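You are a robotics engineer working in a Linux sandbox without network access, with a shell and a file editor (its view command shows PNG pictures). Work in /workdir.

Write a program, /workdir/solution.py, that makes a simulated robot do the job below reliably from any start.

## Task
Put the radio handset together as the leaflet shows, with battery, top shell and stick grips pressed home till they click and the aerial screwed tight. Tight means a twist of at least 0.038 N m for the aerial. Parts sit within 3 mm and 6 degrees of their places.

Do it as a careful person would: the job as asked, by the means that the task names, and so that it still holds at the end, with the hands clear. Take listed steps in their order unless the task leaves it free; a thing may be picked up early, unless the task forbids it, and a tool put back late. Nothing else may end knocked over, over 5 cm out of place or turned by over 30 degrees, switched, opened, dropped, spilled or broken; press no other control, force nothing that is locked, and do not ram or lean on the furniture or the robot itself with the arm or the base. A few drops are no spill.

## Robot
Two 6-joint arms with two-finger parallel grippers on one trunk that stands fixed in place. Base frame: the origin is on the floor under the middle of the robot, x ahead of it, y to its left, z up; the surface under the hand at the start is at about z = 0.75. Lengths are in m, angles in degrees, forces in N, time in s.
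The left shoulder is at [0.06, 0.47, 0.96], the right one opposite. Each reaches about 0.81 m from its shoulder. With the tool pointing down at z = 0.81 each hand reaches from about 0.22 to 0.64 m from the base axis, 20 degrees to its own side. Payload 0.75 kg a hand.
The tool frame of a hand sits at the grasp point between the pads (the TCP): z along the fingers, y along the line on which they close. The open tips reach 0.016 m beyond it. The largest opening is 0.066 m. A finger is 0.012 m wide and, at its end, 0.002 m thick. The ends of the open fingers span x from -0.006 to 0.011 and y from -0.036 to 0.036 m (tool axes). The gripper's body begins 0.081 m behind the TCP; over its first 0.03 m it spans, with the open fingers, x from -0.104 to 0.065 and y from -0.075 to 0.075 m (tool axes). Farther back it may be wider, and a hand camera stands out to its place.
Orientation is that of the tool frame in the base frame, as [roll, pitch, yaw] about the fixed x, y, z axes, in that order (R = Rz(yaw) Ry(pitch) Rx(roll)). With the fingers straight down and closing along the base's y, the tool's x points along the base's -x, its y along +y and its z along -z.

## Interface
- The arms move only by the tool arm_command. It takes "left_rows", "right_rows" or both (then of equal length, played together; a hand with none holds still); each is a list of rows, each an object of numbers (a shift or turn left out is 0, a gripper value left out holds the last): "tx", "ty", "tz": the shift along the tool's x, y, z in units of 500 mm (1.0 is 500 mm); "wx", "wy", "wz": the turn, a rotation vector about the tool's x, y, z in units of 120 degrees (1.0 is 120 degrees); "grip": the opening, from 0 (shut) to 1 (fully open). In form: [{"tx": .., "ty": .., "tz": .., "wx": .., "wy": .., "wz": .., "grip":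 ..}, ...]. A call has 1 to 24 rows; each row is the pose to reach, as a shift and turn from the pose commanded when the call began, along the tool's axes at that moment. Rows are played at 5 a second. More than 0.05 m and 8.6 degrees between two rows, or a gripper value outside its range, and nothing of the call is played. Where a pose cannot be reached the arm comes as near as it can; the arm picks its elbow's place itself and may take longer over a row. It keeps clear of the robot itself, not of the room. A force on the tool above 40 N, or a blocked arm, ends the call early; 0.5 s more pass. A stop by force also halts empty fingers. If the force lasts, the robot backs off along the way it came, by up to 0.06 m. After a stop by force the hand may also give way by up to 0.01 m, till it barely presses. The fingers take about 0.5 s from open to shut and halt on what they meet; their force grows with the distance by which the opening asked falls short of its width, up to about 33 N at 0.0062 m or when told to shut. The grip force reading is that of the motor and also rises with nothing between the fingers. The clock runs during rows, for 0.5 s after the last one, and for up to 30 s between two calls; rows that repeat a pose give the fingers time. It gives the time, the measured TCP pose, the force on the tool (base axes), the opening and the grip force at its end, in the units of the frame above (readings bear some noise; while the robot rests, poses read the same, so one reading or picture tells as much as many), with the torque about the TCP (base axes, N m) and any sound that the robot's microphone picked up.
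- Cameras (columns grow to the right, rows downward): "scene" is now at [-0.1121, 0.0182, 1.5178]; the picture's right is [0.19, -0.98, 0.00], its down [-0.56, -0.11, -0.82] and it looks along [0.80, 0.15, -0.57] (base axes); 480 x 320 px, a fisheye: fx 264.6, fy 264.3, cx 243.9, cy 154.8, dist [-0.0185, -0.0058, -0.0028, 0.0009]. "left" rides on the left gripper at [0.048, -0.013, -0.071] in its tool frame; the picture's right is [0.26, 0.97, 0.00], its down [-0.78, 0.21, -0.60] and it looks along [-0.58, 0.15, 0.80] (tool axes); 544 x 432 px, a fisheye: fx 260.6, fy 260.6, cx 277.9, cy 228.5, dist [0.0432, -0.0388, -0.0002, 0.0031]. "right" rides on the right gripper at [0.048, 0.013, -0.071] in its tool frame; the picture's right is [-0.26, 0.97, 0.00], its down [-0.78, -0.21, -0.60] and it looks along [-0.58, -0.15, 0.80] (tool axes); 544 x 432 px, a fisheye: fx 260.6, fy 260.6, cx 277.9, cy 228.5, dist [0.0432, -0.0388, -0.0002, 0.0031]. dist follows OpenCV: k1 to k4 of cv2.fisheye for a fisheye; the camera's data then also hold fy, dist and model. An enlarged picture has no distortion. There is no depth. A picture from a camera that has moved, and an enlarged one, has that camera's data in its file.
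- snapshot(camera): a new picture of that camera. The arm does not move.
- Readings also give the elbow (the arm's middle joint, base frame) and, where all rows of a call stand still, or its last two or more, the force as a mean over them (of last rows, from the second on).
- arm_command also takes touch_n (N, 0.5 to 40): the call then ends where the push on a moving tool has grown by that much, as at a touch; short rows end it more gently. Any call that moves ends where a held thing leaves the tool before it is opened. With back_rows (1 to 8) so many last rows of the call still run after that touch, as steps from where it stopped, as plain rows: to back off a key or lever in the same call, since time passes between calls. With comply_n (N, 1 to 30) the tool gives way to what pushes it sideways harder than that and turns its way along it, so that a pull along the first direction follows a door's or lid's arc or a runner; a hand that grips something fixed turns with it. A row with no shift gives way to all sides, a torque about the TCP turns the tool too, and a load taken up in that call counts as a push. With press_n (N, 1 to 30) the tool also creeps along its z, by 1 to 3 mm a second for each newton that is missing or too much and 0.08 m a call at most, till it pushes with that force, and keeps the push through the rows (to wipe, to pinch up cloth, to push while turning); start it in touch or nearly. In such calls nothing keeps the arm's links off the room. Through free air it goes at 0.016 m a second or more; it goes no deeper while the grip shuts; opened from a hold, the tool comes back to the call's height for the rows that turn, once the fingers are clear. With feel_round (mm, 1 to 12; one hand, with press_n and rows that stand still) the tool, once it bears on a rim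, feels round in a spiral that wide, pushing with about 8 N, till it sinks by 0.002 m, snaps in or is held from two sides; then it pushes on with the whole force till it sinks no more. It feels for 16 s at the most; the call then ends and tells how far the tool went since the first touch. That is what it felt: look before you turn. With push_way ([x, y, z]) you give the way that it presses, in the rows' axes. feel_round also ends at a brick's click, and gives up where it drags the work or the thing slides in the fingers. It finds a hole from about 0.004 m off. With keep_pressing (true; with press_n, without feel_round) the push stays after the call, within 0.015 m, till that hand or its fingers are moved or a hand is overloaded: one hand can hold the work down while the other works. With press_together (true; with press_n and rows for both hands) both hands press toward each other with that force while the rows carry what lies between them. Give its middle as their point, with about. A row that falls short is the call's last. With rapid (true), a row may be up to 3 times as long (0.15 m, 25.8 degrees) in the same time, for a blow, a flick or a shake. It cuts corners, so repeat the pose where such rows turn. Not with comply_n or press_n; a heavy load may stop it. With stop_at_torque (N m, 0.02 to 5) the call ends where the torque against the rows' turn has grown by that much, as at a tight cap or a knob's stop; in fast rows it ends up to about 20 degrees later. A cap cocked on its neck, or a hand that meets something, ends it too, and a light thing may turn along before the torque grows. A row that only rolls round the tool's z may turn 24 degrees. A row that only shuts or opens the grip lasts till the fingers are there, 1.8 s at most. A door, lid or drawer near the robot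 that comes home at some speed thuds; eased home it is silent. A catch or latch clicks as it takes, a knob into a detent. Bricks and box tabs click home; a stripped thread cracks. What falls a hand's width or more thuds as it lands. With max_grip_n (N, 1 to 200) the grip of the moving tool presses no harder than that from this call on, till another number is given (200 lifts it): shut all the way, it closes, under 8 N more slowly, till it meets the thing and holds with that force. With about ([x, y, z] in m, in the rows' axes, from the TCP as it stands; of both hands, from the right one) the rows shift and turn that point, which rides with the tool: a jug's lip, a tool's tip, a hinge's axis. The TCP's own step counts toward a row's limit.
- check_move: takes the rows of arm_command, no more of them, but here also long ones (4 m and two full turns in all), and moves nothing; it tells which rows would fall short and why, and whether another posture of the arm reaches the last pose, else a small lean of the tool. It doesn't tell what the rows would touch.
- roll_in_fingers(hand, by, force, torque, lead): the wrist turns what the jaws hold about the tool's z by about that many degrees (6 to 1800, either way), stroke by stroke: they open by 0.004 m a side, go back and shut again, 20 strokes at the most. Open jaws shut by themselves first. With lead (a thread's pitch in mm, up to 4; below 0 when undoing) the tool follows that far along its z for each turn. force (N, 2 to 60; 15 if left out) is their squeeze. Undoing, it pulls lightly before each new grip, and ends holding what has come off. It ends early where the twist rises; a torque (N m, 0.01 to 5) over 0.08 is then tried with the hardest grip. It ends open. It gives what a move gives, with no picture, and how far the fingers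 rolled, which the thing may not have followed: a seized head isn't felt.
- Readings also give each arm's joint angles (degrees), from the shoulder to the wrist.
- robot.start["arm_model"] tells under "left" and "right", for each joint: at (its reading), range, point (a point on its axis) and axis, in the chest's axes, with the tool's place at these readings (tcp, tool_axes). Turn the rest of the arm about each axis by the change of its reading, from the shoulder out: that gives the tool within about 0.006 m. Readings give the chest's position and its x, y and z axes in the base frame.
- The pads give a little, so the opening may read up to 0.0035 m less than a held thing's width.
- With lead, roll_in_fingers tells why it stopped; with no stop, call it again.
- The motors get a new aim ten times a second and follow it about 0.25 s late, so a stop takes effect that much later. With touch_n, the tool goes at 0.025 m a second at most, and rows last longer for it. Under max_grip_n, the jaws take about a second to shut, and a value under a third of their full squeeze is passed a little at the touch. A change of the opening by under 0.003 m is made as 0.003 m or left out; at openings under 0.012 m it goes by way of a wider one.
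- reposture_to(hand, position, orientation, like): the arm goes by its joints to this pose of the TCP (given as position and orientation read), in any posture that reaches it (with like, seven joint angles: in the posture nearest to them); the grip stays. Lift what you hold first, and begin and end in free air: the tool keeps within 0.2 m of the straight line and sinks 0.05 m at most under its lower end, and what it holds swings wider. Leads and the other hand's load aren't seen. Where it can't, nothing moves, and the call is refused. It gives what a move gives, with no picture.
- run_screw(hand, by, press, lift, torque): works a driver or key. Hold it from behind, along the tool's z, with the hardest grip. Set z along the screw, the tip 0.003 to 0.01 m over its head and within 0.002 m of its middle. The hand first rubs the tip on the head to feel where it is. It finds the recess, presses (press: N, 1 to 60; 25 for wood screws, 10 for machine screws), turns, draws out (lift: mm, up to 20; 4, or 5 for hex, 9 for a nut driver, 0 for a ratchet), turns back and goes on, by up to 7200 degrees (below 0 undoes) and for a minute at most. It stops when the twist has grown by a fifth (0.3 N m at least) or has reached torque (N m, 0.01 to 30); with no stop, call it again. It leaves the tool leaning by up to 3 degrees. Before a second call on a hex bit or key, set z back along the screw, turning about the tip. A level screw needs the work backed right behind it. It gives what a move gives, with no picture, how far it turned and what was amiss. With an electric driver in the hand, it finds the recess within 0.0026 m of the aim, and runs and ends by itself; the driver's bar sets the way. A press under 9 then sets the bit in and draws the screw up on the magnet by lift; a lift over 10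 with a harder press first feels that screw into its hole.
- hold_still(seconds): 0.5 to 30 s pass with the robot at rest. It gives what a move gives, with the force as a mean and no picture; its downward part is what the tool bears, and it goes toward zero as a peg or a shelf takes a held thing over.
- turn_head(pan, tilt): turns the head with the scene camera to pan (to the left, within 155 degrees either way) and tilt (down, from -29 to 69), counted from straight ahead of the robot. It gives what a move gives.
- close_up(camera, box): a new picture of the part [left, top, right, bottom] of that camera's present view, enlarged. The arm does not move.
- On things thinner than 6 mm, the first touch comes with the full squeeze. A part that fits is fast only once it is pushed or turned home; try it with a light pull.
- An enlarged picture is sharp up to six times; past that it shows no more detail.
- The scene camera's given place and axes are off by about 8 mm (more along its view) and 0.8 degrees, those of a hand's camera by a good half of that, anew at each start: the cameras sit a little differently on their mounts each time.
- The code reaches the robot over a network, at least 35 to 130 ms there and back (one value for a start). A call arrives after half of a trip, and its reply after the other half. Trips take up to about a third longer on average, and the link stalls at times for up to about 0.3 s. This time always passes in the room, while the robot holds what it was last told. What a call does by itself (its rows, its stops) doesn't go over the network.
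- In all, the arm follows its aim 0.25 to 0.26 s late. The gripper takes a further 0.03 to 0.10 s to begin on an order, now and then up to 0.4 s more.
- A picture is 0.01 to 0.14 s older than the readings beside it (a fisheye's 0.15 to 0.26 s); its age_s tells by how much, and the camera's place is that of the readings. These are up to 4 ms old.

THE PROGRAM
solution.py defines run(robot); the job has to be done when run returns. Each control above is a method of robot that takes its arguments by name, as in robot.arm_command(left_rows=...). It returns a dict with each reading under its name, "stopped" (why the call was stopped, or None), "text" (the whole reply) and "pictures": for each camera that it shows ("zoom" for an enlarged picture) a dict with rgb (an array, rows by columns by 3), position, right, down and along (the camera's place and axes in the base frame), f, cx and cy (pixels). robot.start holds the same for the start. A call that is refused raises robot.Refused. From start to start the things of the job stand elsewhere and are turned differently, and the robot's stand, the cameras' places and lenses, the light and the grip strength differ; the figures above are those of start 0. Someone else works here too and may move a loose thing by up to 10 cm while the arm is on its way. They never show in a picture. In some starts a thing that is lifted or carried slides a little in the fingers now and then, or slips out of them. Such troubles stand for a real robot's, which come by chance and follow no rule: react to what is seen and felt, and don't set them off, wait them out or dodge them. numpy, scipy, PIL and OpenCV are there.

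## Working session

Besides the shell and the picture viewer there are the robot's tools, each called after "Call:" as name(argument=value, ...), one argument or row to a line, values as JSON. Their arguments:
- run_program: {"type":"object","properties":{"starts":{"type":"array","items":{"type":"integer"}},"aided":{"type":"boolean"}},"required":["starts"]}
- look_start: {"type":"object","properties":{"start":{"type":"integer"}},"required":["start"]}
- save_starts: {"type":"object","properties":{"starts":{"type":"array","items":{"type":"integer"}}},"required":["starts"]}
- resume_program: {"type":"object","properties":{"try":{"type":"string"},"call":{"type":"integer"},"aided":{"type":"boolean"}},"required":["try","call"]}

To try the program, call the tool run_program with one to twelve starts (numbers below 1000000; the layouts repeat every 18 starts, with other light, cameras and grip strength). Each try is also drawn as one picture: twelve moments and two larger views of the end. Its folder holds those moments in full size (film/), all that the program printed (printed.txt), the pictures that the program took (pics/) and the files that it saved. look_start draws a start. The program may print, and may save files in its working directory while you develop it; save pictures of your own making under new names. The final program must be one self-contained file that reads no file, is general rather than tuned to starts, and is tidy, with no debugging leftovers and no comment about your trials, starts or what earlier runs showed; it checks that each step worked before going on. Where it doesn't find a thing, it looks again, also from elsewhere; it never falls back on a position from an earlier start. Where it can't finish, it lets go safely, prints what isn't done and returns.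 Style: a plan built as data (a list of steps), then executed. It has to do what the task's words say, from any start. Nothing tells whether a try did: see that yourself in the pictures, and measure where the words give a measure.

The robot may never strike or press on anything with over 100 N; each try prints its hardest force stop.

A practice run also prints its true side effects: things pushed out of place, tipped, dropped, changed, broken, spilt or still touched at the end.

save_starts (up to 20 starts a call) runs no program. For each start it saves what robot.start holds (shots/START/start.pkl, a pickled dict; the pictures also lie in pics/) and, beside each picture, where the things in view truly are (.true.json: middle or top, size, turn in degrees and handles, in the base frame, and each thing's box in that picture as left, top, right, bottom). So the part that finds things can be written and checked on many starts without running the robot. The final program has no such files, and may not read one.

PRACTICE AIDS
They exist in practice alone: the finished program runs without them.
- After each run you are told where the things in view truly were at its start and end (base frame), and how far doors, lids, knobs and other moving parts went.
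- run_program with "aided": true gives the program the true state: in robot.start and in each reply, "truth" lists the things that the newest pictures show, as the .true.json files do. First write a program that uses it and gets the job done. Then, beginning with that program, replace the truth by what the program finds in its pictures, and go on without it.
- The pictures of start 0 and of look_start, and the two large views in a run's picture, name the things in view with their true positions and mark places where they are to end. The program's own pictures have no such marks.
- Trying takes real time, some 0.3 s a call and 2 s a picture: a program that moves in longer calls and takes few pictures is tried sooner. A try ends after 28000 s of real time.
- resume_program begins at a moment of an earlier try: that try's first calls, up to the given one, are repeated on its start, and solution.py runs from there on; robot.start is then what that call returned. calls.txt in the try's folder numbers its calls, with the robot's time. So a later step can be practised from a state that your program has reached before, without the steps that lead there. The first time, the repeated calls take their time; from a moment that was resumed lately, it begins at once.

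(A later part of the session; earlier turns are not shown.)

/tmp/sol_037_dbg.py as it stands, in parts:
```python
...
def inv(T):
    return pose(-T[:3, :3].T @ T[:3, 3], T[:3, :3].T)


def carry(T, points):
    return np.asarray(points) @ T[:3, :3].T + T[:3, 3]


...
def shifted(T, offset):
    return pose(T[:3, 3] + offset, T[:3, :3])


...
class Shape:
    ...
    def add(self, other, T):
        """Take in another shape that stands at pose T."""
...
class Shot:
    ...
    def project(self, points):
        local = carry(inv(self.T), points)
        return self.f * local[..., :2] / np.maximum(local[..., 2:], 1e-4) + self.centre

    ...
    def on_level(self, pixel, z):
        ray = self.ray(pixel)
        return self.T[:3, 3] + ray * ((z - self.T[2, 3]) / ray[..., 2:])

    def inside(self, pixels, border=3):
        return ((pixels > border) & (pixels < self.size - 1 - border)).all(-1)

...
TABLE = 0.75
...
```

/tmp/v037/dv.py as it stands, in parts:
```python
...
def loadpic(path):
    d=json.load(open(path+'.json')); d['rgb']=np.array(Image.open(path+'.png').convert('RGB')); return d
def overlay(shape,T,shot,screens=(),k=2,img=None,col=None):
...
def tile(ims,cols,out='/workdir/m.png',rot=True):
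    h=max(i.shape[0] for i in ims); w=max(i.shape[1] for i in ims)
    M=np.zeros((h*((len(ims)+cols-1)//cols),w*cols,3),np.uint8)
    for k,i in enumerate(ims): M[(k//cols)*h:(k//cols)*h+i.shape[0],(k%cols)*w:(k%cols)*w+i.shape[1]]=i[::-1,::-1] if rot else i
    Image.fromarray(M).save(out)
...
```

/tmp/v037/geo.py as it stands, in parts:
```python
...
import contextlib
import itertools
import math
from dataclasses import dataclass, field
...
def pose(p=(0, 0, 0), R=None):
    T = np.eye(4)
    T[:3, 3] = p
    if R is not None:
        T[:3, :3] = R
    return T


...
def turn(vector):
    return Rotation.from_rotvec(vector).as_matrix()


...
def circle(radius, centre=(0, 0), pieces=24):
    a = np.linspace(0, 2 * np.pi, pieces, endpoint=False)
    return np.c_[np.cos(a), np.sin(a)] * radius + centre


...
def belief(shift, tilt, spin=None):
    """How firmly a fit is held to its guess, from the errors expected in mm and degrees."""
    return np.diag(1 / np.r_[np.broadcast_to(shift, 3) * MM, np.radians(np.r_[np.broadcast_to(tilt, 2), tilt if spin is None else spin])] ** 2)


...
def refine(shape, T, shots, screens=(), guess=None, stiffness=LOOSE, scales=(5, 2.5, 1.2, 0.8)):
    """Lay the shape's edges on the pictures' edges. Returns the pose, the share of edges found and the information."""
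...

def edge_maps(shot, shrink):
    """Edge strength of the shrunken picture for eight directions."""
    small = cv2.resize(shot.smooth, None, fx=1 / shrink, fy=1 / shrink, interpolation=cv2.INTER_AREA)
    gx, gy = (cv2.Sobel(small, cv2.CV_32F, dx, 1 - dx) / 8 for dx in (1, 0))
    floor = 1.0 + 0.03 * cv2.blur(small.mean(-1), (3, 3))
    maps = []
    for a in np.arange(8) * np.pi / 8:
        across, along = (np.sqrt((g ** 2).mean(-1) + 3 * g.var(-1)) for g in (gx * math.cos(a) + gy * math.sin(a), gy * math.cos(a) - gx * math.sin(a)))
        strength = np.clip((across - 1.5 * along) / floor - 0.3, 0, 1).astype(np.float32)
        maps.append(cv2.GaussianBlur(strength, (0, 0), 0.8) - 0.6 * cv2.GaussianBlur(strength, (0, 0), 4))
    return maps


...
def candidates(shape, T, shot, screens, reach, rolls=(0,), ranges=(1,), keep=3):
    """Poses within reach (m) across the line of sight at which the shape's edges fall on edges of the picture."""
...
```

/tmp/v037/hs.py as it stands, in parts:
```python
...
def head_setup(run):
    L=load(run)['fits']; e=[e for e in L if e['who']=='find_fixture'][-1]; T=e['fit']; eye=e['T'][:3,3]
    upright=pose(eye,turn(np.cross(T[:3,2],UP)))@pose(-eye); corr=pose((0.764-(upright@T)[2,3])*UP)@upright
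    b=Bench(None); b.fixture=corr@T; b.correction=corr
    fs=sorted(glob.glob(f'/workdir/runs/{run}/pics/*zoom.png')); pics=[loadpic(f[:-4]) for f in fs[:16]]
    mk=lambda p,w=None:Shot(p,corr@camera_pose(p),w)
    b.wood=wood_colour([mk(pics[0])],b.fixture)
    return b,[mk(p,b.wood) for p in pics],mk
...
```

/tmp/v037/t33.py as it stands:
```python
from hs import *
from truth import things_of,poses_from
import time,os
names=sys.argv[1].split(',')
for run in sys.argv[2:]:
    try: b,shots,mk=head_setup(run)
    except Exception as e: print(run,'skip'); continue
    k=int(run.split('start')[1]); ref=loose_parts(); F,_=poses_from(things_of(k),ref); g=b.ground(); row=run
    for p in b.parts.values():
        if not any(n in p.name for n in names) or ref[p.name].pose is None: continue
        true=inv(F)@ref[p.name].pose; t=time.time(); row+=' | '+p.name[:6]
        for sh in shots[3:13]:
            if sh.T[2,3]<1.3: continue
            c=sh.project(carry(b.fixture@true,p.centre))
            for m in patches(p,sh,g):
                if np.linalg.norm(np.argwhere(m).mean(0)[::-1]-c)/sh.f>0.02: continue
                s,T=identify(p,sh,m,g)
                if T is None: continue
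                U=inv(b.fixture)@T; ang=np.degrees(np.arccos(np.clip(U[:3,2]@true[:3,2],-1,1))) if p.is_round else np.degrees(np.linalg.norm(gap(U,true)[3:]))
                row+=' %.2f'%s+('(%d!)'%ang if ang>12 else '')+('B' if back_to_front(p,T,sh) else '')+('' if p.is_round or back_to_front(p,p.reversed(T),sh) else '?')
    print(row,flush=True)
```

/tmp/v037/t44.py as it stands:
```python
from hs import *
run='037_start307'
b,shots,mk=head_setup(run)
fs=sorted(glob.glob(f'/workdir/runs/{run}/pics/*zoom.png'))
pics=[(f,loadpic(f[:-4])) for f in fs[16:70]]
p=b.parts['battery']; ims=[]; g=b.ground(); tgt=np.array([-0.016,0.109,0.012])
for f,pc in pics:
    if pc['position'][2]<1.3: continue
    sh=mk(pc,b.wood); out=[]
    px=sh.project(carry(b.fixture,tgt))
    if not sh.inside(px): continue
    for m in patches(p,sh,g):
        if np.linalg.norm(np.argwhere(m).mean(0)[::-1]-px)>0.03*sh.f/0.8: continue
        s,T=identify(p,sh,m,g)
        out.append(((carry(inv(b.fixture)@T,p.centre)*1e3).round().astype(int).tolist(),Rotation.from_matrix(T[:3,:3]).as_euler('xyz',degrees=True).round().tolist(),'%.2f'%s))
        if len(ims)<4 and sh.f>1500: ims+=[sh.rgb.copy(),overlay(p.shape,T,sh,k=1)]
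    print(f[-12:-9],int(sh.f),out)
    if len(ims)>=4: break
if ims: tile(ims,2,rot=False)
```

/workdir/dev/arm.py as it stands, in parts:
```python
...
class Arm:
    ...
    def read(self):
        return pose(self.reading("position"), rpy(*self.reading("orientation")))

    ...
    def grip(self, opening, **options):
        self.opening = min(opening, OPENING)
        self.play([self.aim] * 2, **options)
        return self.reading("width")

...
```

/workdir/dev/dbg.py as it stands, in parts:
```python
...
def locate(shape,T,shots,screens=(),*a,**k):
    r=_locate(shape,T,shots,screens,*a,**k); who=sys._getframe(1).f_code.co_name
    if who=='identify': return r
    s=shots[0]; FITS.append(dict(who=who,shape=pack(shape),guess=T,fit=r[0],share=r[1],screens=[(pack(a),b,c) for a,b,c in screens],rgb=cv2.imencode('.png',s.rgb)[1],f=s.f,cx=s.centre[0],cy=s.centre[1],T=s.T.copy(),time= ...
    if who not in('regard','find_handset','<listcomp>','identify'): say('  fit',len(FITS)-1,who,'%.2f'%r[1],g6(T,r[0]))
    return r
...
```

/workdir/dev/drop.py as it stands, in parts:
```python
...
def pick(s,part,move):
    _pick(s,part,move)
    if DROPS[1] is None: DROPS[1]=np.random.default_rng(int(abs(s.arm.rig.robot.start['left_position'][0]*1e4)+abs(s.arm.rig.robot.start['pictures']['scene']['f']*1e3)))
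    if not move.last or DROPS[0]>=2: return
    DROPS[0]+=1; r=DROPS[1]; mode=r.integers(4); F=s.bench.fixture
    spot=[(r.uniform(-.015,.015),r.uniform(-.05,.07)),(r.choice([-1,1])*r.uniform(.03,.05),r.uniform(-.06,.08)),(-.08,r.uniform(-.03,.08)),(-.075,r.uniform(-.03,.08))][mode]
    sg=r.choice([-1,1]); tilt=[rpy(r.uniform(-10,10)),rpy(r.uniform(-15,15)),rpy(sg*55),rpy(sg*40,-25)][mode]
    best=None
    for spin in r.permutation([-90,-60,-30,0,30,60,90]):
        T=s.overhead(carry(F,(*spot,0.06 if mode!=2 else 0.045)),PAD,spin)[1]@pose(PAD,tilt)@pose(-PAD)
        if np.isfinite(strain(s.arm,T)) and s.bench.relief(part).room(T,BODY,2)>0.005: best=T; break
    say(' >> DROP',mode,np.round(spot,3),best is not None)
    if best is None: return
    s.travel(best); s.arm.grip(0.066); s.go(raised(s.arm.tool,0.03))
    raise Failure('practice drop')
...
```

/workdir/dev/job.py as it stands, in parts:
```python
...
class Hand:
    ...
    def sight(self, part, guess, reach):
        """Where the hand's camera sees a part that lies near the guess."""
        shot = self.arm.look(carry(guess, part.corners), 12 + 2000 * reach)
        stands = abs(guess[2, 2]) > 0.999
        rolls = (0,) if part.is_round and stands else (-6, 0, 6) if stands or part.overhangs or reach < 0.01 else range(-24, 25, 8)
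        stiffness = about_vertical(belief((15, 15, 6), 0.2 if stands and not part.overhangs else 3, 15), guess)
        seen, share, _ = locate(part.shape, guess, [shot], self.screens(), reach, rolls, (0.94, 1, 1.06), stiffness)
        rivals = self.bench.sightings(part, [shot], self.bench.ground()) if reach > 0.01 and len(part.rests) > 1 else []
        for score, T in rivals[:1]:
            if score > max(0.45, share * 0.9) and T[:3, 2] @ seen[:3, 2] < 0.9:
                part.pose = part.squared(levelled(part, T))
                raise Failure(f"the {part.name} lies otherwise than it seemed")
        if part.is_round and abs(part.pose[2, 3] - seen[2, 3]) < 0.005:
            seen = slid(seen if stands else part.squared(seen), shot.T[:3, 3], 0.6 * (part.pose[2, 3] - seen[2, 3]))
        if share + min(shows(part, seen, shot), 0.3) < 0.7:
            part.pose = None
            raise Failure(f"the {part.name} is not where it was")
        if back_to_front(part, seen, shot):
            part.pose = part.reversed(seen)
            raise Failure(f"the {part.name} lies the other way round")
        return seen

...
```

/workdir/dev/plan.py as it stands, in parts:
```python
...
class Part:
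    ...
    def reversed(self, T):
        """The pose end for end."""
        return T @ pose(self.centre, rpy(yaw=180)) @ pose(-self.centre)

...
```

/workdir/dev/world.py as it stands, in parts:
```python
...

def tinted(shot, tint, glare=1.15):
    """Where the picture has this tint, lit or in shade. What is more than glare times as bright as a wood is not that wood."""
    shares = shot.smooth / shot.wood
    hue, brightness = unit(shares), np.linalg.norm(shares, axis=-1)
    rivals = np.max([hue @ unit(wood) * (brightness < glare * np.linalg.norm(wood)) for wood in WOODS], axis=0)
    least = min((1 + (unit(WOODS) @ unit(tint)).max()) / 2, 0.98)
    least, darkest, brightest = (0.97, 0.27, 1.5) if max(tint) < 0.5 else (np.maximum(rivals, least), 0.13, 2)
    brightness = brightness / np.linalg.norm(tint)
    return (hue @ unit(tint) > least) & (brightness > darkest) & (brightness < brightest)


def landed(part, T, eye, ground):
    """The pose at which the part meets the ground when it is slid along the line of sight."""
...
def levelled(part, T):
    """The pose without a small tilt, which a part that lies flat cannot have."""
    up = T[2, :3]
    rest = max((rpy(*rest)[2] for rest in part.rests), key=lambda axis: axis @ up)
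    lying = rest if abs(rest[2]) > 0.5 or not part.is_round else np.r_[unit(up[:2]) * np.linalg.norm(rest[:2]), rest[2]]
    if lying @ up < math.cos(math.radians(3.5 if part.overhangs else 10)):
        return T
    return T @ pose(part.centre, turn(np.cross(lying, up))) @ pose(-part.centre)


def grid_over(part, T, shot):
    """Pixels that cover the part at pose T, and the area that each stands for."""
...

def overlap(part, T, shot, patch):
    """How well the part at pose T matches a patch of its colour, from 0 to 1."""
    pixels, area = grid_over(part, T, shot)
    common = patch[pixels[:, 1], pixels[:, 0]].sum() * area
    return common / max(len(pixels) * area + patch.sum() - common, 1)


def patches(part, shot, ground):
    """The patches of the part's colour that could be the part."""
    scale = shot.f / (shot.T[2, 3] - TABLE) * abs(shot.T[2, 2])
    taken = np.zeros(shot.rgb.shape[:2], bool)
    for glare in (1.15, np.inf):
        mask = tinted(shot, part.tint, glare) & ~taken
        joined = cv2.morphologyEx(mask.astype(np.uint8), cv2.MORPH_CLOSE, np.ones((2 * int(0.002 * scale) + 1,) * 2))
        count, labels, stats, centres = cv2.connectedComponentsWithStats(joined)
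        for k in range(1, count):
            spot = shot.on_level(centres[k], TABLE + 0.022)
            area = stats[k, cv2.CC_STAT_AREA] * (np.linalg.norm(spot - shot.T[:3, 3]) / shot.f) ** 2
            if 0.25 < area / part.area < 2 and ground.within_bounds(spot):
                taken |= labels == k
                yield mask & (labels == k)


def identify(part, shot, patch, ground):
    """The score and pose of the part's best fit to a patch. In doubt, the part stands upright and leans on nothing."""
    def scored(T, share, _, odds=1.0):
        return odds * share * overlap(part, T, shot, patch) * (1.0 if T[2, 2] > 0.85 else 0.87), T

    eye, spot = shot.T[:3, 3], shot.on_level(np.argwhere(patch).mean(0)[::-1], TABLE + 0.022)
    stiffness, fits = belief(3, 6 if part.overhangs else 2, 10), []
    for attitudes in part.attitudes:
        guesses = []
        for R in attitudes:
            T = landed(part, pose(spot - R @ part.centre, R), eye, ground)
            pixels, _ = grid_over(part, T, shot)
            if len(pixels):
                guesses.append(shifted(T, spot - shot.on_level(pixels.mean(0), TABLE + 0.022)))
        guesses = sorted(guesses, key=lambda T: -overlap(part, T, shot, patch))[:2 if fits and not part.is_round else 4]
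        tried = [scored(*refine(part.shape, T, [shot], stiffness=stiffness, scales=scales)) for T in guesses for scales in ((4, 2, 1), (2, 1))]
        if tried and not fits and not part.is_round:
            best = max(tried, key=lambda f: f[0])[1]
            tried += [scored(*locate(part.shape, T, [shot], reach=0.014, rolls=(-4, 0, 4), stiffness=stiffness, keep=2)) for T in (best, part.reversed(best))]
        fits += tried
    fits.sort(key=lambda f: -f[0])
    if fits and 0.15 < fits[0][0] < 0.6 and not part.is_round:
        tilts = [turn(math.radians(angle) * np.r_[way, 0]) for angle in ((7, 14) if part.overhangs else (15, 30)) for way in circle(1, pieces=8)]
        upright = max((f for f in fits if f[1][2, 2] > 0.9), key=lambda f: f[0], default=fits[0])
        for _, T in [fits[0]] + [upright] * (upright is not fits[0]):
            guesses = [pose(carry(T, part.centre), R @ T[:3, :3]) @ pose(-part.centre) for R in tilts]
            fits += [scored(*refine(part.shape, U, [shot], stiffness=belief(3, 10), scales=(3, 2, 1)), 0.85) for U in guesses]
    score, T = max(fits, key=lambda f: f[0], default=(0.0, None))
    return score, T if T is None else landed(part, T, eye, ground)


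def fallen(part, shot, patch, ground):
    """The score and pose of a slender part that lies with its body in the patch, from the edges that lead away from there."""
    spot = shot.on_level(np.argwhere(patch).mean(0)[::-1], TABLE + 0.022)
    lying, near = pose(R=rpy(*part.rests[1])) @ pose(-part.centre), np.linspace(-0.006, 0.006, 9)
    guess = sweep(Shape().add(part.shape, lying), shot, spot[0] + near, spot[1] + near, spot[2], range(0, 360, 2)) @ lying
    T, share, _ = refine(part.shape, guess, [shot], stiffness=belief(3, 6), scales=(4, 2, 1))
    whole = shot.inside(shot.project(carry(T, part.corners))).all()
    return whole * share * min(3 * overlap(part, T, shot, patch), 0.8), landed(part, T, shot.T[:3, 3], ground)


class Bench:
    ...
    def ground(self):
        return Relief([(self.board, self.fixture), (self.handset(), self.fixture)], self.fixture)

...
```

Call:
run_program(
  starts=[400,401,402,403,404,405,406,407],
)

```text
start 400: the program ran to its end; ended at 466 s after 192 calls; force stops 0; side effects: none; picture: runs/038_start400/film.png
truly, at the start (base frame, m): circuit board middle [0.4, 0.27, 0.786], turned -90.0 degrees; lamp button middle [0.269, 0.007, 0.773], turned 44.0 degrees; block battery middle [0.448, 0.054, 0.773], turned 97.0 degrees; top shell middle [0.367, -0.188, 0.765], turned 169.0 degrees; stick grip middle [0.476, 0.207, 0.773], turned -39.0 degrees; stick grip middle [0.349, 0.22, 0.773], turned -63.0 degrees; aerial middle [0.325, -0.122, 0.822], turned -90.0 degrees; lower shell middle [0.365, 0.1, 0.781], turned -90.0 degrees; handset job board middle [0.355, 0.1, 0.761], turned -90.0 degrees; radio handset leaflet middle [0.612, 0.491, 0.883], turned -85.0 degrees; artificial plant middle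 [0.583, 0.034, 0.781], turned -129.0 degrees; plush flower middle [0.592, -0.099, 0.768]; striped plush pig middle [0.684, -0.101, 0.776]
truly, at the end (base frame, m): circuit board middle [0.4, 0.27, 0.786], turned -90.0 degrees; lamp button middle [0.269, 0.007, 0.773], turned 44.0 degrees; block battery middle [0.37, 0.131, 0.786], turned 165.0 degrees; top shell middle [0.367, -0.188, 0.765], turned 169.0 degrees; stick grip middle [0.476, 0.207, 0.773], turned -39.0 degrees; stick grip middle [0.349, 0.22, 0.773], turned -63.0 degrees; aerial middle [0.325, -0.122, 0.822], turned -90.0 degrees
click battery: the arm was stopped on its way (stopped in row 7 (left hand): the held thing left the tool; the commanded pose is now the measured one)
click battery: practice drop
click battery: the fingers did not close on the battery
click battery: the battery is not where it was
click battery: the battery is not where it was
click battery: the battery is not where it was
click battery: the battery is not where it was
click battery: the battery is not where it was
click battery: the battery is not where it was
click battery: the battery is not where it was
click battery: the battery is not where it was
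click battery: the battery is not where it was
click battery: the battery is not where it was
click battery: the battery is not where it was
Not done: click battery

start 401: the program ran to its end; ended at 1573 s after 643 calls; force stops 0; side effects: none; picture: runs/038_start401/film.png
truly, at the start (base frame, m): circuit board middle [0.4, 0.27, 0.786], turned -90.0 degrees; lamp button middle [0.426, 0.073, 0.773], turned -33.0 degrees; block battery middle [0.257, 0.276, 0.773], turned 45.0 degrees; top shell middle [0.43, -0.072, 0.771], turned -90.0 degrees; stick grip middle [0.251, -0.105, 0.773], turned -35.0 degrees; stick grip middle [0.278, -0.173, 0.759], turned 111.0 degrees; aerial middle [0.325, -0.122, 0.822], turned -90.0 degrees; radio handset leaflet middle [0.618, 0.481, 0.883], turned -92.0 degrees; lower shell middle [0.365, 0.1, 0.781], turned -90.0 degrees; handset job board middle [0.355, 0.1, 0.761], turned -90.0 degrees; artificial plant middle [0.583, 0.034, 0.781], turned -129.0 degrees; plush flower middle [0.592, -0.099, 0.768]
truly, at the end (base frame, m): circuit board middle [0.4, 0.27, 0.786], turned -90.0 degrees; lamp button middle [0.447, 0.06, 0.773], turned -17.0 degrees; block battery middle [0.407, 0.077, 0.781], turned 12.0 degrees; top shell middle [0.43, -0.072, 0.771], turned -90.0 degrees; stick grip middle [0.251, -0.105, 0.773], turned -35.0 degrees; stick grip middle [0.278, -0.173, 0.759], turned 111.0 degrees; aerial middle [0.325, -0.122, 0.822], turned -90.0 degrees; radio handset leaflet middle [0.618, 0.481, 0.883], turned -92.0 degrees
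truly, parts that move: drive stick turns from 0 (shut) to 25 (open) degrees: -0 at the start, -0 to -0 on the way, -0 at the end; front wheels turns from 0 (shut) to 360 (open) degrees: 0 at the start, 0 to 0 on the way, 0 at the end; rear wheels turns from 0 (shut) to 360 (open) degrees: 0 at the start, 0 to 0 on the way, 0 at the end
click battery: practice drop
click battery: the battery is not to be found
click battery: the battery is not to be found
click battery: the battery is not to be found
click battery: the battery is not to be found
click battery: the battery is not to be found
click battery: the battery is not to be found
click battery: the battery is not to be found
click battery: the battery is not to be found
click battery: the battery is not to be found
click battery: the battery is not to be found
click battery: the battery is not to be found
click battery: the battery is not to be found
click battery: the battery is not to be found
Not done: click battery

start 402: the program ran to its end; ended at 244 s after 111 calls; force stops 0; side effects: none; picture: runs/038_start402/film.png
truly, at the start (base frame, m): circuit board middle [0.45, 0.17, 0.786], turned -90.0 degrees; lamp button middle [0.501, 0.113, 0.773], turned 76.0 degrees; block battery middle [0.329, 0.098, 0.773], turned -52.0 degrees; top shell middle [0.455, -0.215, 0.771], turned -88.0 degrees; stick grip middle [0.392, 0.194, 0.773], turned 36.0 degrees; stick grip middle [0.3, -0.204, 0.773], turned 33.0 degrees; aerial middle [0.375, -0.222, 0.822], turned -90.0 degrees; lower shell middle [0.415, 0.0, 0.781], turned -90.0 degrees; handset job board middle [0.405, 0.0, 0.761], turned -90.0 degrees; radio handset leaflet middle [0.666, 0.387, 0.883], turned -89.0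 degrees
truly, at the end (base frame, m): circuit board middle [0.45, 0.17, 0.786], turned -90.0 degrees; lamp button middle [0.501, 0.113, 0.773], turned 76.0 degrees; block battery middle [0.415, 0.049, 0.776], turned -91.0 degrees; top shell middle [0.455, -0.215, 0.771], turned -88.0 degrees; stick grip middle [0.392, 0.194, 0.773], turned 36.0 degrees; stick grip middle [0.3, -0.204, 0.773], turned 33.0 degrees; aerial middle [0.375, -0.222, 0.822], turned -90.0 degrees
click battery: practice drop
click battery: practice drop
The handset is put together.

start 403: the program ran to its end; ended at 360 s after 154 calls; force stops 0; side effects: none; picture: runs/038_start403/film.png
truly, at the start (base frame, m): circuit board middle [0.4, 0.22, 0.786], turned -90.0 degrees; lamp button middle [0.271, -0.121, 0.773], turned -163.0 degrees; block battery middle [0.269, 0.162, 0.773], turned 122.0 degrees; top shell middle [0.399, -0.223, 0.769], turned -68.0 degrees; stick grip middle [0.449, 0.008, 0.773], turned 119.0 degrees; stick grip middle [0.266, -0.243, 0.759], turned -171.0 degrees; aerial middle [0.325, -0.172, 0.822], turned -90.0 degrees; lower shell middle [0.365, 0.05, 0.781], turned -90.0 degrees; handset job board middle [0.355, 0.05, 0.761], turned -90.0 degrees; radio handset leaflet middle [0.613, 0.433, 0.883], turned -88.0 degrees; artificial plant middle [0.583, -0.016, 0.781], turned -129.0 degrees; plush flower middle [0.592, -0.149, 0.768]
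truly, at the end (base frame, m): circuit board middle [0.4, 0.22, 0.786], turned -90.0 degrees; lamp button middle [0.271, -0.121, 0.773], turned -163.0 degrees; block battery middle [0.365, 0.099, 0.776], turned -89.0 degrees; top shell middle [0.399, -0.223, 0.769], turned -68.0 degrees; stick grip middle [0.449, 0.008, 0.773], turned 119.0 degrees; stick grip middle [0.266, -0.243, 0.759], turned -171.0 degrees; aerial middle [0.325, -0.172, 0.822], turned -90.0 degrees; radio handset leaflet middle [0.613, 0.433, 0.883], turned -88.0 degrees
click battery: practice drop
solution.py:1850: UserWarning: Gimbal lock detected. Setting third angle to zero since it is not possible to uniquely determine all angles.
  hand.set_down(move.goal, move.place)
click battery: the battery is not where it was
click battery: practice drop
The handset is put together.

start 404: the program ran to its end; ended at 355 s after 148 calls; force stops 0; side effects: none; picture: runs/038_start404/film.png
truly, at the start (base frame, m): circuit board middle [0.4, 0.12, 0.786], turned -90.0 degrees; lamp button middle [0.446, 0.043, 0.773], turned -18.0 degrees; block battery middle [0.266, -0.08, 0.773], turned 76.0 degrees; top shell middle [0.43, -0.239, 0.771], turned 69.0 degrees; stick grip middle [0.25, 0.003, 0.773], turned -144.0 degrees; stick grip middle [0.288, -0.34, 0.759], turned -45.0 degrees; aerial middle [0.325, -0.272, 0.822], turned -90.0 degrees; lower shell middle [0.365, -0.05, 0.781], turned -90.0 degrees; handset job board middle [0.355, -0.05, 0.761], turned -90.0 degrees; artificial plant middle [0.583, -0.116, 0.781], turned -129.0 degrees; radio handset leaflet middle [0.61, 0.341, 0.883], turned -86.0 degrees; plush flower middle [0.592, -0.249, 0.768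]
truly, at the end (base frame, m): circuit board middle [0.4, 0.12, 0.786], turned -90.0 degrees; lamp button middle [0.446, 0.043, 0.773], turned -18.0 degrees; block battery middle [0.365, -0.001, 0.776], turned -90.0 degrees; top shell middle [0.43, -0.239, 0.771], turned 69.0 degrees; stick grip middle [0.25, 0.003, 0.773], turned -144.0 degrees; stick grip middle [0.288, -0.34, 0.759], turned -45.0 degrees; aerial middle [0.325, -0.272, 0.822], turned -90.0 degrees
truly, parts that move: drive stick turns from 0 (shut) to 25 (open) degrees: -0 at the start, -0 to -0 on the way, -0 at the end
click battery: practice drop
click battery: the battery lies the other way round
click battery: practice drop
The handset is put together.

start 405: the program ran to its end; ended at 267 s after 124 calls; force stops 0; side effects: handset knob0 on the floor; picture: runs/038_start405/film.png
truly, at the start (base frame, m): circuit board middle [0.45, 0.22, 0.786], turned -90.0 degrees; lamp button middle [0.298, -0.086, 0.773], turned 119.0 degrees; block battery middle [0.5, 0.099, 0.773], turned -132.0 degrees; top shell middle [0.481, -0.224, 0.769], turned 139.0 degrees; stick grip middle [0.32, 0.122, 0.773], turned 120.0 degrees; stick grip middle [0.288, 0.062, 0.773], turned 90.0 degrees; aerial middle [0.375, -0.172, 0.822], turned -90.0 degrees; lower shell middle [0.415, 0.05, 0.781], turned -90.0 degrees; handset job board middle [0.405, 0.05, 0.761], turned -90.0 degrees; radio handset leaflet middle [0.657, 0.428, 0.883], turned -90.0 degrees; artificial plant middle [0.633, -0.016, 0.781], turned -129.0 degrees; plush flower middle [0.642, -0.149, 0.768]
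truly, at the end (base frame, m): circuit board middle [0.45, 0.22, 0.786], turned -90.0 degrees; lamp button middle [0.298, -0.086, 0.773], turned 119.0 degrees; block battery middle [0.415, 0.099, 0.776], turned -90.0 degrees; top shell middle [0.481, -0.224, 0.769], turned 139.0 degrees; stick grip middle [0.11, 0.713, 0.008], turned 19.0 degrees; stick grip middle [0.288, 0.062, 0.773], turned 90.0 degrees; aerial middle [0.375, -0.172, 0.822], turned -90.0 degrees
click battery: practice drop
click battery: practice drop
The handset is put together.

start 406: the program ran to its end; ended at 178 s after 79 calls; force stops 0; side effects: none; picture: runs/038_start406/film.png
truly, at the start (base frame, m): circuit board middle [0.4, 0.22, 0.786], turned -90.0 degrees; lamp button middle [0.283, -0.041, 0.773], turned 23.0 degrees; block battery middle [0.477, 0.218, 0.773], turned -29.0 degrees; top shell middle [0.45, -0.181, 0.771], turned -23.0 degrees; stick grip middle [0.279, -0.223, 0.759], turned 30.0 degrees; stick grip middle [0.424, 0.012, 0.773], turned -149.0 degrees; aerial middle [0.325, -0.172, 0.822], turned -90.0 degrees; lower shell middle [0.365, 0.05, 0.781], turned -90.0 degrees; handset job board middle [0.355, 0.05, 0.761], turned -90.0 degrees; artificial plant middle [0.583, -0.016, 0.781], turned -129.0 degrees; plush flower middle [0.592, -0.149, 0.768]; striped plush pig middle [0.684, -0.151, 0.776]
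truly, at the end (base frame, m): circuit board middle [0.4, 0.22, 0.786], turned -90.0 degrees; lamp button middle [0.283, -0.041, 0.773], turned 23.0 degrees; block battery middle [0.365, 0.099, 0.776], turned -89.0 degrees; top shell middle [0.45, -0.181, 0.771], turned -23.0 degrees; stick grip middle [0.279, -0.223, 0.759], turned 30.0 degrees; stick grip middle [0.424, 0.012, 0.773], turned -149.0 degrees; aerial middle [0.325, -0.172, 0.822], turned -90.0 degrees
click battery: practice drop
The handset is put together.

start 407: the program ran to its end; ended at 235 s after 105 calls; force stops 0; side effects: none; picture: runs/038_start407/film.png
truly, at the start (base frame, m): circuit board middle [0.5, 0.27, 0.786], turned -90.0 degrees; lamp button middle [0.55, -0.094, 0.773], turned -139.0 degrees; block battery middle [0.576, 0.306, 0.773], turned -166.0 degrees; top shell middle [0.423, -0.218, 0.757], turned 8.0 degrees; stick grip middle [0.339, 0.279, 0.773], turned -91.0 degrees; stick grip middle [0.533, 0.037, 0.773], turned -71.0 degrees; aerial middle [0.425, -0.122, 0.822], turned -90.0 degrees; lower shell middle [0.465, 0.1, 0.781], turned -90.0 degrees; handset job board middle [0.455, 0.1, 0.761], turned -90.0 degrees; artificial plant middle [0.683, 0.034, 0.781], turned -129.0 degrees; radio handset leaflet middle [0.726, 0.5, 0.883], turned -90.0 degrees; plush flower middle [0.692, -0.099, 0.768]
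truly, at the end (base frame, m): circuit board middle [0.5, 0.27, 0.786], turned -90.0 degrees; lamp button middle [0.55, -0.094, 0.773], turned -139.0 degrees; block battery middle [0.465, 0.149, 0.776], turned -90.0 degrees; top shell middle [0.423, -0.218, 0.757], turned 8.0 degrees; stick grip middle [0.339, 0.279, 0.773], turned -91.0 degrees; stick grip middle [0.533, 0.037, 0.773], turned -71.0 degrees; aerial middle [0.425, -0.122, 0.822], turned -90.0 degrees
click battery: practice drop
click battery: practice drop
The handset is put together.
```

```bash
cd /workdir/dev; g() { grep -E "find battery|MOVE|DROP|FAILURE|goal|sight|grip 0|set_down|thud" /workdir/runs/038_start$1/log.txt | cut -c1-135 | head -$2; }; echo 400; g 400 34 | tail -26; echo 405; g 405 30 | grep -v sight; echo 403; g 403 40 | grep -v sight
cat > t49.py <<'E'
from hs import *
ims=[]
for run,tgt,lo in (('038_start400',(0.005,0.031,0.022),-24),('038_start401',(0.042,-0.023,0.017),-40)):
    b,shots,mk=head_setup(run)
    fs=sorted(glob.glob(f'/workdir/runs/{run}/pics/*zoom.png'))
    p=b.parts['battery']; g=b.ground(); n=0; seen=set()
    for f in fs[lo:]:
        pc=loadpic(f[:-4]); head=pc['position'][2]>1.3
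        if not head: continue
        sh=mk(pc,b.wood); out=[]; px=sh.project(carry(b.fixture,tgt))
        if not sh.inside(px) or int(sh.f) in seen: continue
        seen.add(int(sh.f))
        for m in patches(p,sh,g):
            if np.linalg.norm(np.argwhere(m).mean(0)[::-1]-px)>0.03*sh.f/0.8: continue
            s,T=identify(p,sh,m,g)
            out.append(((carry(inv(b.fixture)@T,p.centre)*1e3).round().astype(int).tolist(),Rotation.from_matrix(T[:3,:3]).as_euler('xyz',degrees=True).round().tolist(),'%.2f'%s))
            if n<1 and sh.f>1500: n+=1; u,v=px.astype(int); cr=lambda im:cv2.resize(np.ascontiguousarray(im[max(v-80,0):v+80,max(u-80,0):u+80]),(400,400),interpolation=cv2.INTER_CUBIC); ims+=[cr(sh.rgb),cr(overlay(p.shape,T,sh,k=1))]
        print(run,f[-12:-9],int(sh.f),out)
if ims: tile(ims,2,rot=False)
E
python3 t49.py
```

```text
400
 117.7   fit 9 sight 0.74 [-1.6 -2.1 -1.4 -0.1  0.2  0.3]
 120.9   fit 10 sight 0.74 [ 0.2 -0.2 -0.  -0.1  0.3  0.1]
 124.5   grip 0.0 -> 25.3  33.7 N
 126.8  >> DROP 0 [0. 0.] True
 134.2   FAILURE practice drop @ pick bring click
 135.3   goal [-90.  -0.   0.] [   0.    0. -150.] w 0.026000000000000002
 135.3  >> set_down left
 139.2   FAILURE the battery has slipped in the fingers @ regard set_down new
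 153.3  find battery (array([ 2. , 30.4, 17.5]), array([   0. ,   -0. , -102.4]))
 153.3  MOVE left True 0.1 lean 0 0
 168.5   fit 17 sight 0.50 [ 0.2 -6.   9.8  0.  -0.   0.7]
 172.0   fit 18 sight 0.41 [ 1.  -1.3  0.8 -0.  -0.   0.4]
 175.6   grip 0.0 -> 0.0  25.5 N
 176.9   FAILURE the fingers did not close on the battery @ pick new pick
 185.3  find battery (array([ 2.2, 30.5, 17.1]), array([   0. ,   -0. , -102.4]))
 185.3  MOVE left True 0.1 lean 0 0
 199.7   fit 19 sight 0.40 [-0.3 -4.6  6.2  0.   0.  -1.3]
 203.1   fit 20 sight 0.37 [-0.3  1.1 -2.1  0.   0.3 -1. ]
 203.1   FAILURE the battery is not where it was @ sight pick new
 210.8  find battery (array([ 2. , 30.4, 17.5]), array([   0. ,   -0. , -102.4]))
 210.8  MOVE left True 0.1 lean 0 0
 226.0   fit 21 sight 0.42 [-0.1 -4.4  6.4  0.   0.  -1.2]
 229.3   fit 22 sight 0.34 [-0.4  0.9 -2.4  0.   0.1 -0.7]
 229.3   FAILURE the battery is not where it was @ sight pick new
 237.0  find battery (array([ 2.2, 30.5, 17.1]), array([   0. ,   -0. , -102.4]))
 237.0  MOVE left True 0.1 lean 0 0
405
  11.1  find battery (array([84.6, 48.8,  0.4]), array([  0. ,  -0. , -41.4]))
  70.2  MOVE left True 0.1 lean 5 5
  86.1   grip 0.0 -> 25.3  33.1 N
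  88.6  >> DROP 2 [-0.1  0. ] True
 101.4   FAILURE practice drop @ pick bring click
 102.4   goal [-65. 200.   0.] [ 0.  0. 60.] w 0.026000000000000002
 102.4  >> set_down left
 109.0   FAILURE the battery has slipped in the fingers @ regard set_down new
 125.4  find battery (array([-89.8,  16.3,   1.5]), array([-0. , -0. , 91.9]))
 125.4  MOVE left True 0.1 lean 0 0
 153.2   grip 0.0 -> 25.3  33.0 N
 155.7  >> DROP 3 [-0.1  0.1] True
 164.7   TEXT arm_command heard: thud
 167.1   TEXT arm_command heard: thud
 167.1   FAILURE practice drop @ pick bring click
 168.0   goal [-90. -50.   0.] [ 0.  0. 30.] w 0.026000000000000002
 168.0  >> set_down left
 174.6   FAILURE the battery has slipped in the fingers @ regard set_down new
 189.1  find battery (array([-93.6,  66.8,   0.4]), array([ 0. , -0. , 14.4]))
 189.1  MOVE left True 0.0 lean 0 0
 213.7   grip 0.0 -> 25.3  33.3 N
403
  11.9  find battery (array([-96.8, 111.5,   0.9]), array([   0. ,    0. , -147.6]))
  67.2  MOVE left True 0.1 lean 0 0
  81.4   grip 0.0 -> 25.3  33.2 N
  83.8  >> DROP 1 [-0.   0.1] True
  91.9   FAILURE practice drop @ pick bring click
  92.9   goal [-90.  50.   0.] [   0.    0. -150.] w 0.026000000000000002
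  92.9  >> set_down left
  98.3   FAILURE the battery has slipped in the fingers @ regard set_down new
 113.5  find battery (array([-38.5, 103.9,  13.5]), array([105.6,  90. , -86.7]))
 113.5  MOVE left False 14.7 lean 0 0
 148.0   grip 0.0 -> 47.3  33.2 N
 150.4   goal [-69.4 192.7  13. ] [-60.  90.   0.] w 0.048
 150.4  >> set_down left
 170.8  MOVE left False 9.2 lean 45 45
 196.7   grip 0.0 -> 47.4  32.8 N
 199.4   goal [-90.  50.   0.] [   0.    0. -120.] w 0.048
 199.4  >> set_down left
 224.2  MOVE left True 0.1 lean 0 0
 238.8  find battery (array([-97.6, 125.6,   0.4]), array([   0. ,    0. , -125.5]))
 238.8  MOVE left True 0.1 lean 0 0
 260.5   grip 0.0 -> 25.3  33.2 N
 262.9  >> DROP 3 [-0.1  0. ] True
 271.4   FAILURE practice drop @ pick bring click
 272.4   goal [-90.  50.   0.] [   0.    0. -150.] w 0.026000000000000002
 272.4  >> set_down left
 278.1   FAILURE the battery has slipped in the fingers @ regard set_down new
 292.9  find battery (array([-72. , -10. ,   1.2]), array([  0. ,  -0. , -74.3]))
 292.9  MOVE left True 0.1 lean 0 0
038_start400 174 751 [([5, 31, 22], [8.0, -13.0, -105.0], '0.62')]
038_start400 175 1748 [([2, 30, 26], [5.0, -4.0, -103.0], '0.61')]
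038_start400 184 807 [([3, 31, 25], [9.0, -13.0, -105.0], '0.63')]
038_start401 655 807 [([38, -24, 22], [-178.0, 0.0, 101.0], '0.51')]
038_start401 656 757 [([37, -24, 22], [-178.0, 0.0, 102.0], '0.55')]
038_start401 657 1764 [([44, -23, 18], [15.0, -2.0, 101.0], '0.36'), ([38, -24, 21], [-7.0, -0.0, -79.0], '0.22')]
038_start401 661 1069 [([46, -22, 16], [-22.0, 3.0, -79.0], '0.51')]
038_start401 665 1257 [([45, -23, 16], [-22.0, 1.0, -79.0], '0.49')]
```

View /workdir/m.png

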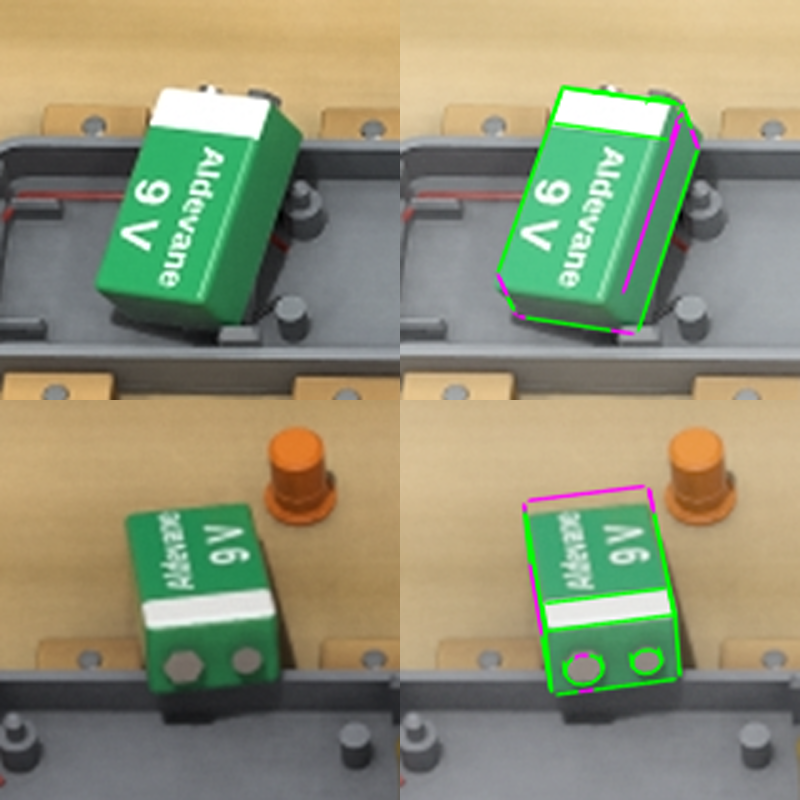

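```bash
cd /workdir/dev; python3 - <<'E'
w=open('world.py').read()
a=w.index("    fits.sort(key=lambda f: -f[0])"); b=w.index("    score, T = max(fits, key=lambda f: f[0], default")
w=w[:a]+'''    for angle in (20, 10) if fits and not part.is_round else ():
        score, best = max(fits, key=lambda f: f[0])
        upright = max(fits, key=lambda f: (f[1][2, 2] > 0.85, f[0]))[1]
        for T in [best] + [upright, part.reversed(upright)] * (best is not upright) if 0.15 < score < 0.7 else ():
            for way in circle(math.radians(angle), pieces=8):
                tilted = pose(carry(T, part.centre), turn(np.r_[way, 0]) @ T[:3, :3]) @ pose(-part.centre)
                for start in candidates(part.shape, tilted, shot, (), 0.008, keep=1):
                    fits.append(scored(*refine(part.shape, start, [shot], stiffness=belief(3, 10), scales=(3, 2, 1)), 0.9))
'''+w[b:]
a=w.index("def overlap("); b=w.index("def patches(")
w=w[:a]+'''def overlap(part, T, shot, patch):
    """How well the part at pose T matches a patch of its colour, from 0 to 1. It may take in other patches too."""
    pixels, area = grid_over(part, T, shot)
    own, others = patch[pixels[:, 1], pixels[:, 0]], tinted(shot, part.tint)[pixels[:, 1], pixels[:, 0]]
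    return (own | others).sum() * area / max((~own).sum() * area + patch.sum(), 1)


'''+w[b:]
w=w.replace('''def tinted(shot, tint, glare=1.15):''','''@functools.lru_cache(32)
def tinted(shot, tint, glare=1.15):''')
w=w.replace("math.radians(3.5 if part.overhangs else 10)","math.radians(10 if part.is_round else 3.5 if part.overhangs else 6)")
open('world.py','w').write(w)
g=open('geo.py').read()
g=g.replace("import itertools\n","import functools\nimport itertools\n")
g=g.replace("def edge_maps(shot, shrink):","@functools.lru_cache(4)\ndef edge_maps(shot, shrink):")
open('geo.py','w').write(g)
j=open('job.py').read()
j=j.replace("0.2 if stands and not part.overhangs else 3, 15)","0.2 if stands and part.is_round else 3, 15)")
j=j.replace("and T[:3, 2] @ seen[:3, 2] < 0.9:","and T[:3, 2] @ seen[:3, 2] < (0.9 if part.is_round else 0.985):")
open('job.py','w').write(j)
d=open('drop.py').read()
d=d.replace("s.arm.grip(0.066); s.go","s.arm.grip(0.066); s.part=s.held=part.pose=None; s.go")
d=d.replace("mode=r.integers(4)","mode=r.choice([0,0,0,1,1,3])")
open('drop.py','w').write(d)
E
time python3 t49.py; time python3 t44.py
```

```text
038_start400 174 751 [([3, 31, 25], [8.0, -13.0, -105.0], '0.65')]
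038_start400 175 1748 [([6, 31, 21], [14.0, -13.0, -108.0], '0.73')]
038_start400 184 807 [([3, 31, 25], [8.0, -13.0, -105.0], '0.66')]
038_start401 655 807 [([42, -23, 17], [20.0, -2.0, 100.0], '0.55')]
038_start401 656 757 [([43, -23, 17], [20.0, -1.0, 100.0], '0.56')]
038_start401 657 1764 [([45, -23, 16], [-20.0, 2.0, -79.0], '0.51'), ([45, -23, 16], [-22.0, 3.0, -79.0], '0.51')]
038_start401 661 1069 [([43, -23, 17], [20.0, -1.0, 101.0], '0.56')]
038_start401 665 1257 [([42, -23, 17], [20.0, -2.0, 100.0], '0.56')]
059 818 [([-15, 109, 13], [-1.0, 24.0, 71.0], '0.68')]
061 1744 [([-16, 109, 13], [-2.0, 24.0, 70.0], '0.68')]
068 1069 [([-15, 109, 13], [-2.0, 25.0, 70.0], '0.68')]
072 1258 [([-16, 109, 14], [-3.0, 24.0, 69.0], '0.81')]
074 1744 [([-16, 109, 13], [-2.0, 25.0, 70.0], '0.68')]
real	0m15.441s
user	0m17.864s
sys	0m0.160s

real	0m9.445s
user	0m11.704s
sys	0m0.264s
```

```bash
cd /workdir/dev; python3 - <<'E'
w=open('world.py').read()
a=w.index("def identify("); b=w.index("def fallen(")
w=w[:a]+'''def identify(part, shot, patch, ground):
    """The score and pose of the part's best fit to a patch. In doubt, the part stands upright and leans on nothing."""
    def scored(T, share, _, odds=1.0):
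        return odds * share * overlap(part, T, shot, patch) * (1.0 if T[2, 2] > 0.85 else 0.87), T

    def leaning(poses, angle):
        tilted = [pose(carry(T, part.centre), turn(np.r_[way, 0]) @ T[:3, :3]) @ pose(-part.centre) for T in poses for way in circle(math.radians(angle), pieces=8)]
        starts = [start for T in tilted for start in candidates(part.shape, T, shot, (), 0.008, keep=1)]
        return [scored(*refine(part.shape, T, [shot], stiffness=belief(3, 10), scales=(3, 2, 1)), 0.9) for T in starts]

    def best(fits):
        return max(fits, key=lambda f: f[0], default=(0.0, None))

    eye, spot = shot.T[:3, 3], shot.on_level(np.argwhere(patch).mean(0)[::-1], TABLE + 0.022)
    stiffness, fits, ends = belief(3, 6 if part.overhangs else 2, 10), [], []
    for attitudes in part.attitudes:
        guesses = []
        for R in attitudes:
            T = landed(part, pose(spot - R @ part.centre, R), eye, ground)
            pixels, _ = grid_over(part, T, shot)
            if len(pixels):
                guesses.append(shifted(T, spot - shot.on_level(pixels.mean(0), TABLE + 0.022)))
        guesses = sorted(guesses, key=lambda T: -overlap(part, T, shot, patch))[:2 if fits and not part.is_round else 4]
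        fits += [scored(*refine(part.shape, T, [shot], stiffness=stiffness, scales=scales)) for T in guesses for scales in ((4, 2, 1), (2, 1))]
        if fits and not ends and not part.is_round:
            ends = [best(fits)[1], part.reversed(best(fits)[1])]
            fits += [scored(*locate(part.shape, T, [shot], reach=0.014, rolls=(-4, 0, 4), stiffness=stiffness, keep=2)) for T in ends]
    if ends and 0.15 < best(fits)[0] < 0.7:
        fits += leaning(ends + [best(fits)[1]], 20)
        fits += leaning([best(fits)[1], part.reversed(best(fits)[1])], 7)
    score, T = best(fits)
    return score, T if T is None else landed(part, T, eye, ground)


'''+w[b:]
open('world.py','w').write(w)
E
time python3 t49.py;  (timeout 500 python3 t33.py battery,shell,board $(ls /workdir/runs | grep 037_ | head -12) 2>&1 | cut -c1-200); ./b dbg.py drop.py
```

```text
038_start400 174 751 [([3, 31, 25], [8.0, -12.0, -105.0], '0.65')]
038_start400 175 1748 [([6, 31, 21], [14.0, -14.0, -108.0], '0.74')]
038_start400 184 807 [([6, 32, 21], [11.0, -14.0, -107.0], '0.66')]
038_start401 655 807 [([43, -23, 17], [20.0, -2.0, 100.0], '0.55')]
038_start401 656 757 [([43, -23, 17], [20.0, -1.0, 100.0], '0.56')]
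038_start401 657 1764 [([43, -23, 17], [20.0, -2.0, 101.0], '0.66'), ([43, -23, 17], [21.0, -2.0, 101.0], '0.52')]
038_start401 661 1069 [([43, -23, 17], [20.0, -1.0, 100.0], '0.56')]
038_start401 665 1257 [([42, -23, 17], [20.0, -1.0, 101.0], '0.56')]
037_start306 | batter 0.74 0.76 0.77 | circui 0.58 0.62 0.62 | top sh 0.79 0.77 0.80
037_start307 | batter 0.75 0.76 0.73 0.75 | circui 0.58 0.66 0.68 0.70 | top sh 0.80 0.86 0.86
037_start309 | batter 0.65 0.67 0.64 0.64(97!) | circui 0.60 0.58 0.61 | top sh 0.77 0.84 0.85
037_start310 | batter 0.79 0.78 0.82 | circui 0.56 0.57 0.61 0.60 | top sh 0.77(14!) 0.89(15!) 0.87(15!)
037_start315 | batter 0.86 0.85 0.87 | circui 0.60 0.65 0.66 0.69 | top sh 0.74 0.87 0.84
037_start316 | batter 0.66 0.73 0.73 | circui 0.59 0.67 0.69 | top sh 0.83 0.90 0.87
037_start317 | batter 0.85 0.78 0.79 | circui 0.56? 0.62 0.61 0.62 | top sh 0.72 0.85 0.86
037_start318 | batter 0.75 0.79 0.79 0.80 | circui 0.60 0.74 0.73 0.68 | top sh 0.79 0.87 0.86 0.86
037_start319 | batter 0.72 0.70 0.75 0.74 | circui 0.65 0.70 | top sh 0.78 0.87 0.85 0.86
037_start320 | batter 0.69 0.68 0.71 0.70 | circui 0.61 0.58 0.65 | top sh 0.85 0.90 0.90
037_start321 | batter 0.80 0.79 0.79 0.79 0.79 | circui 0.59 0.67 0.68 0.67 | top sh 0.78(22!) 0.84(22!) 0.82(22!)
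037_start322 | batter 0.74 0.75 0.76 | circui 0.61 0.69 0.66 | top sh 0.87 0.91 0.90 0.92
real	0m17.109s
user	0m19.390s
sys	0m0.192s
```

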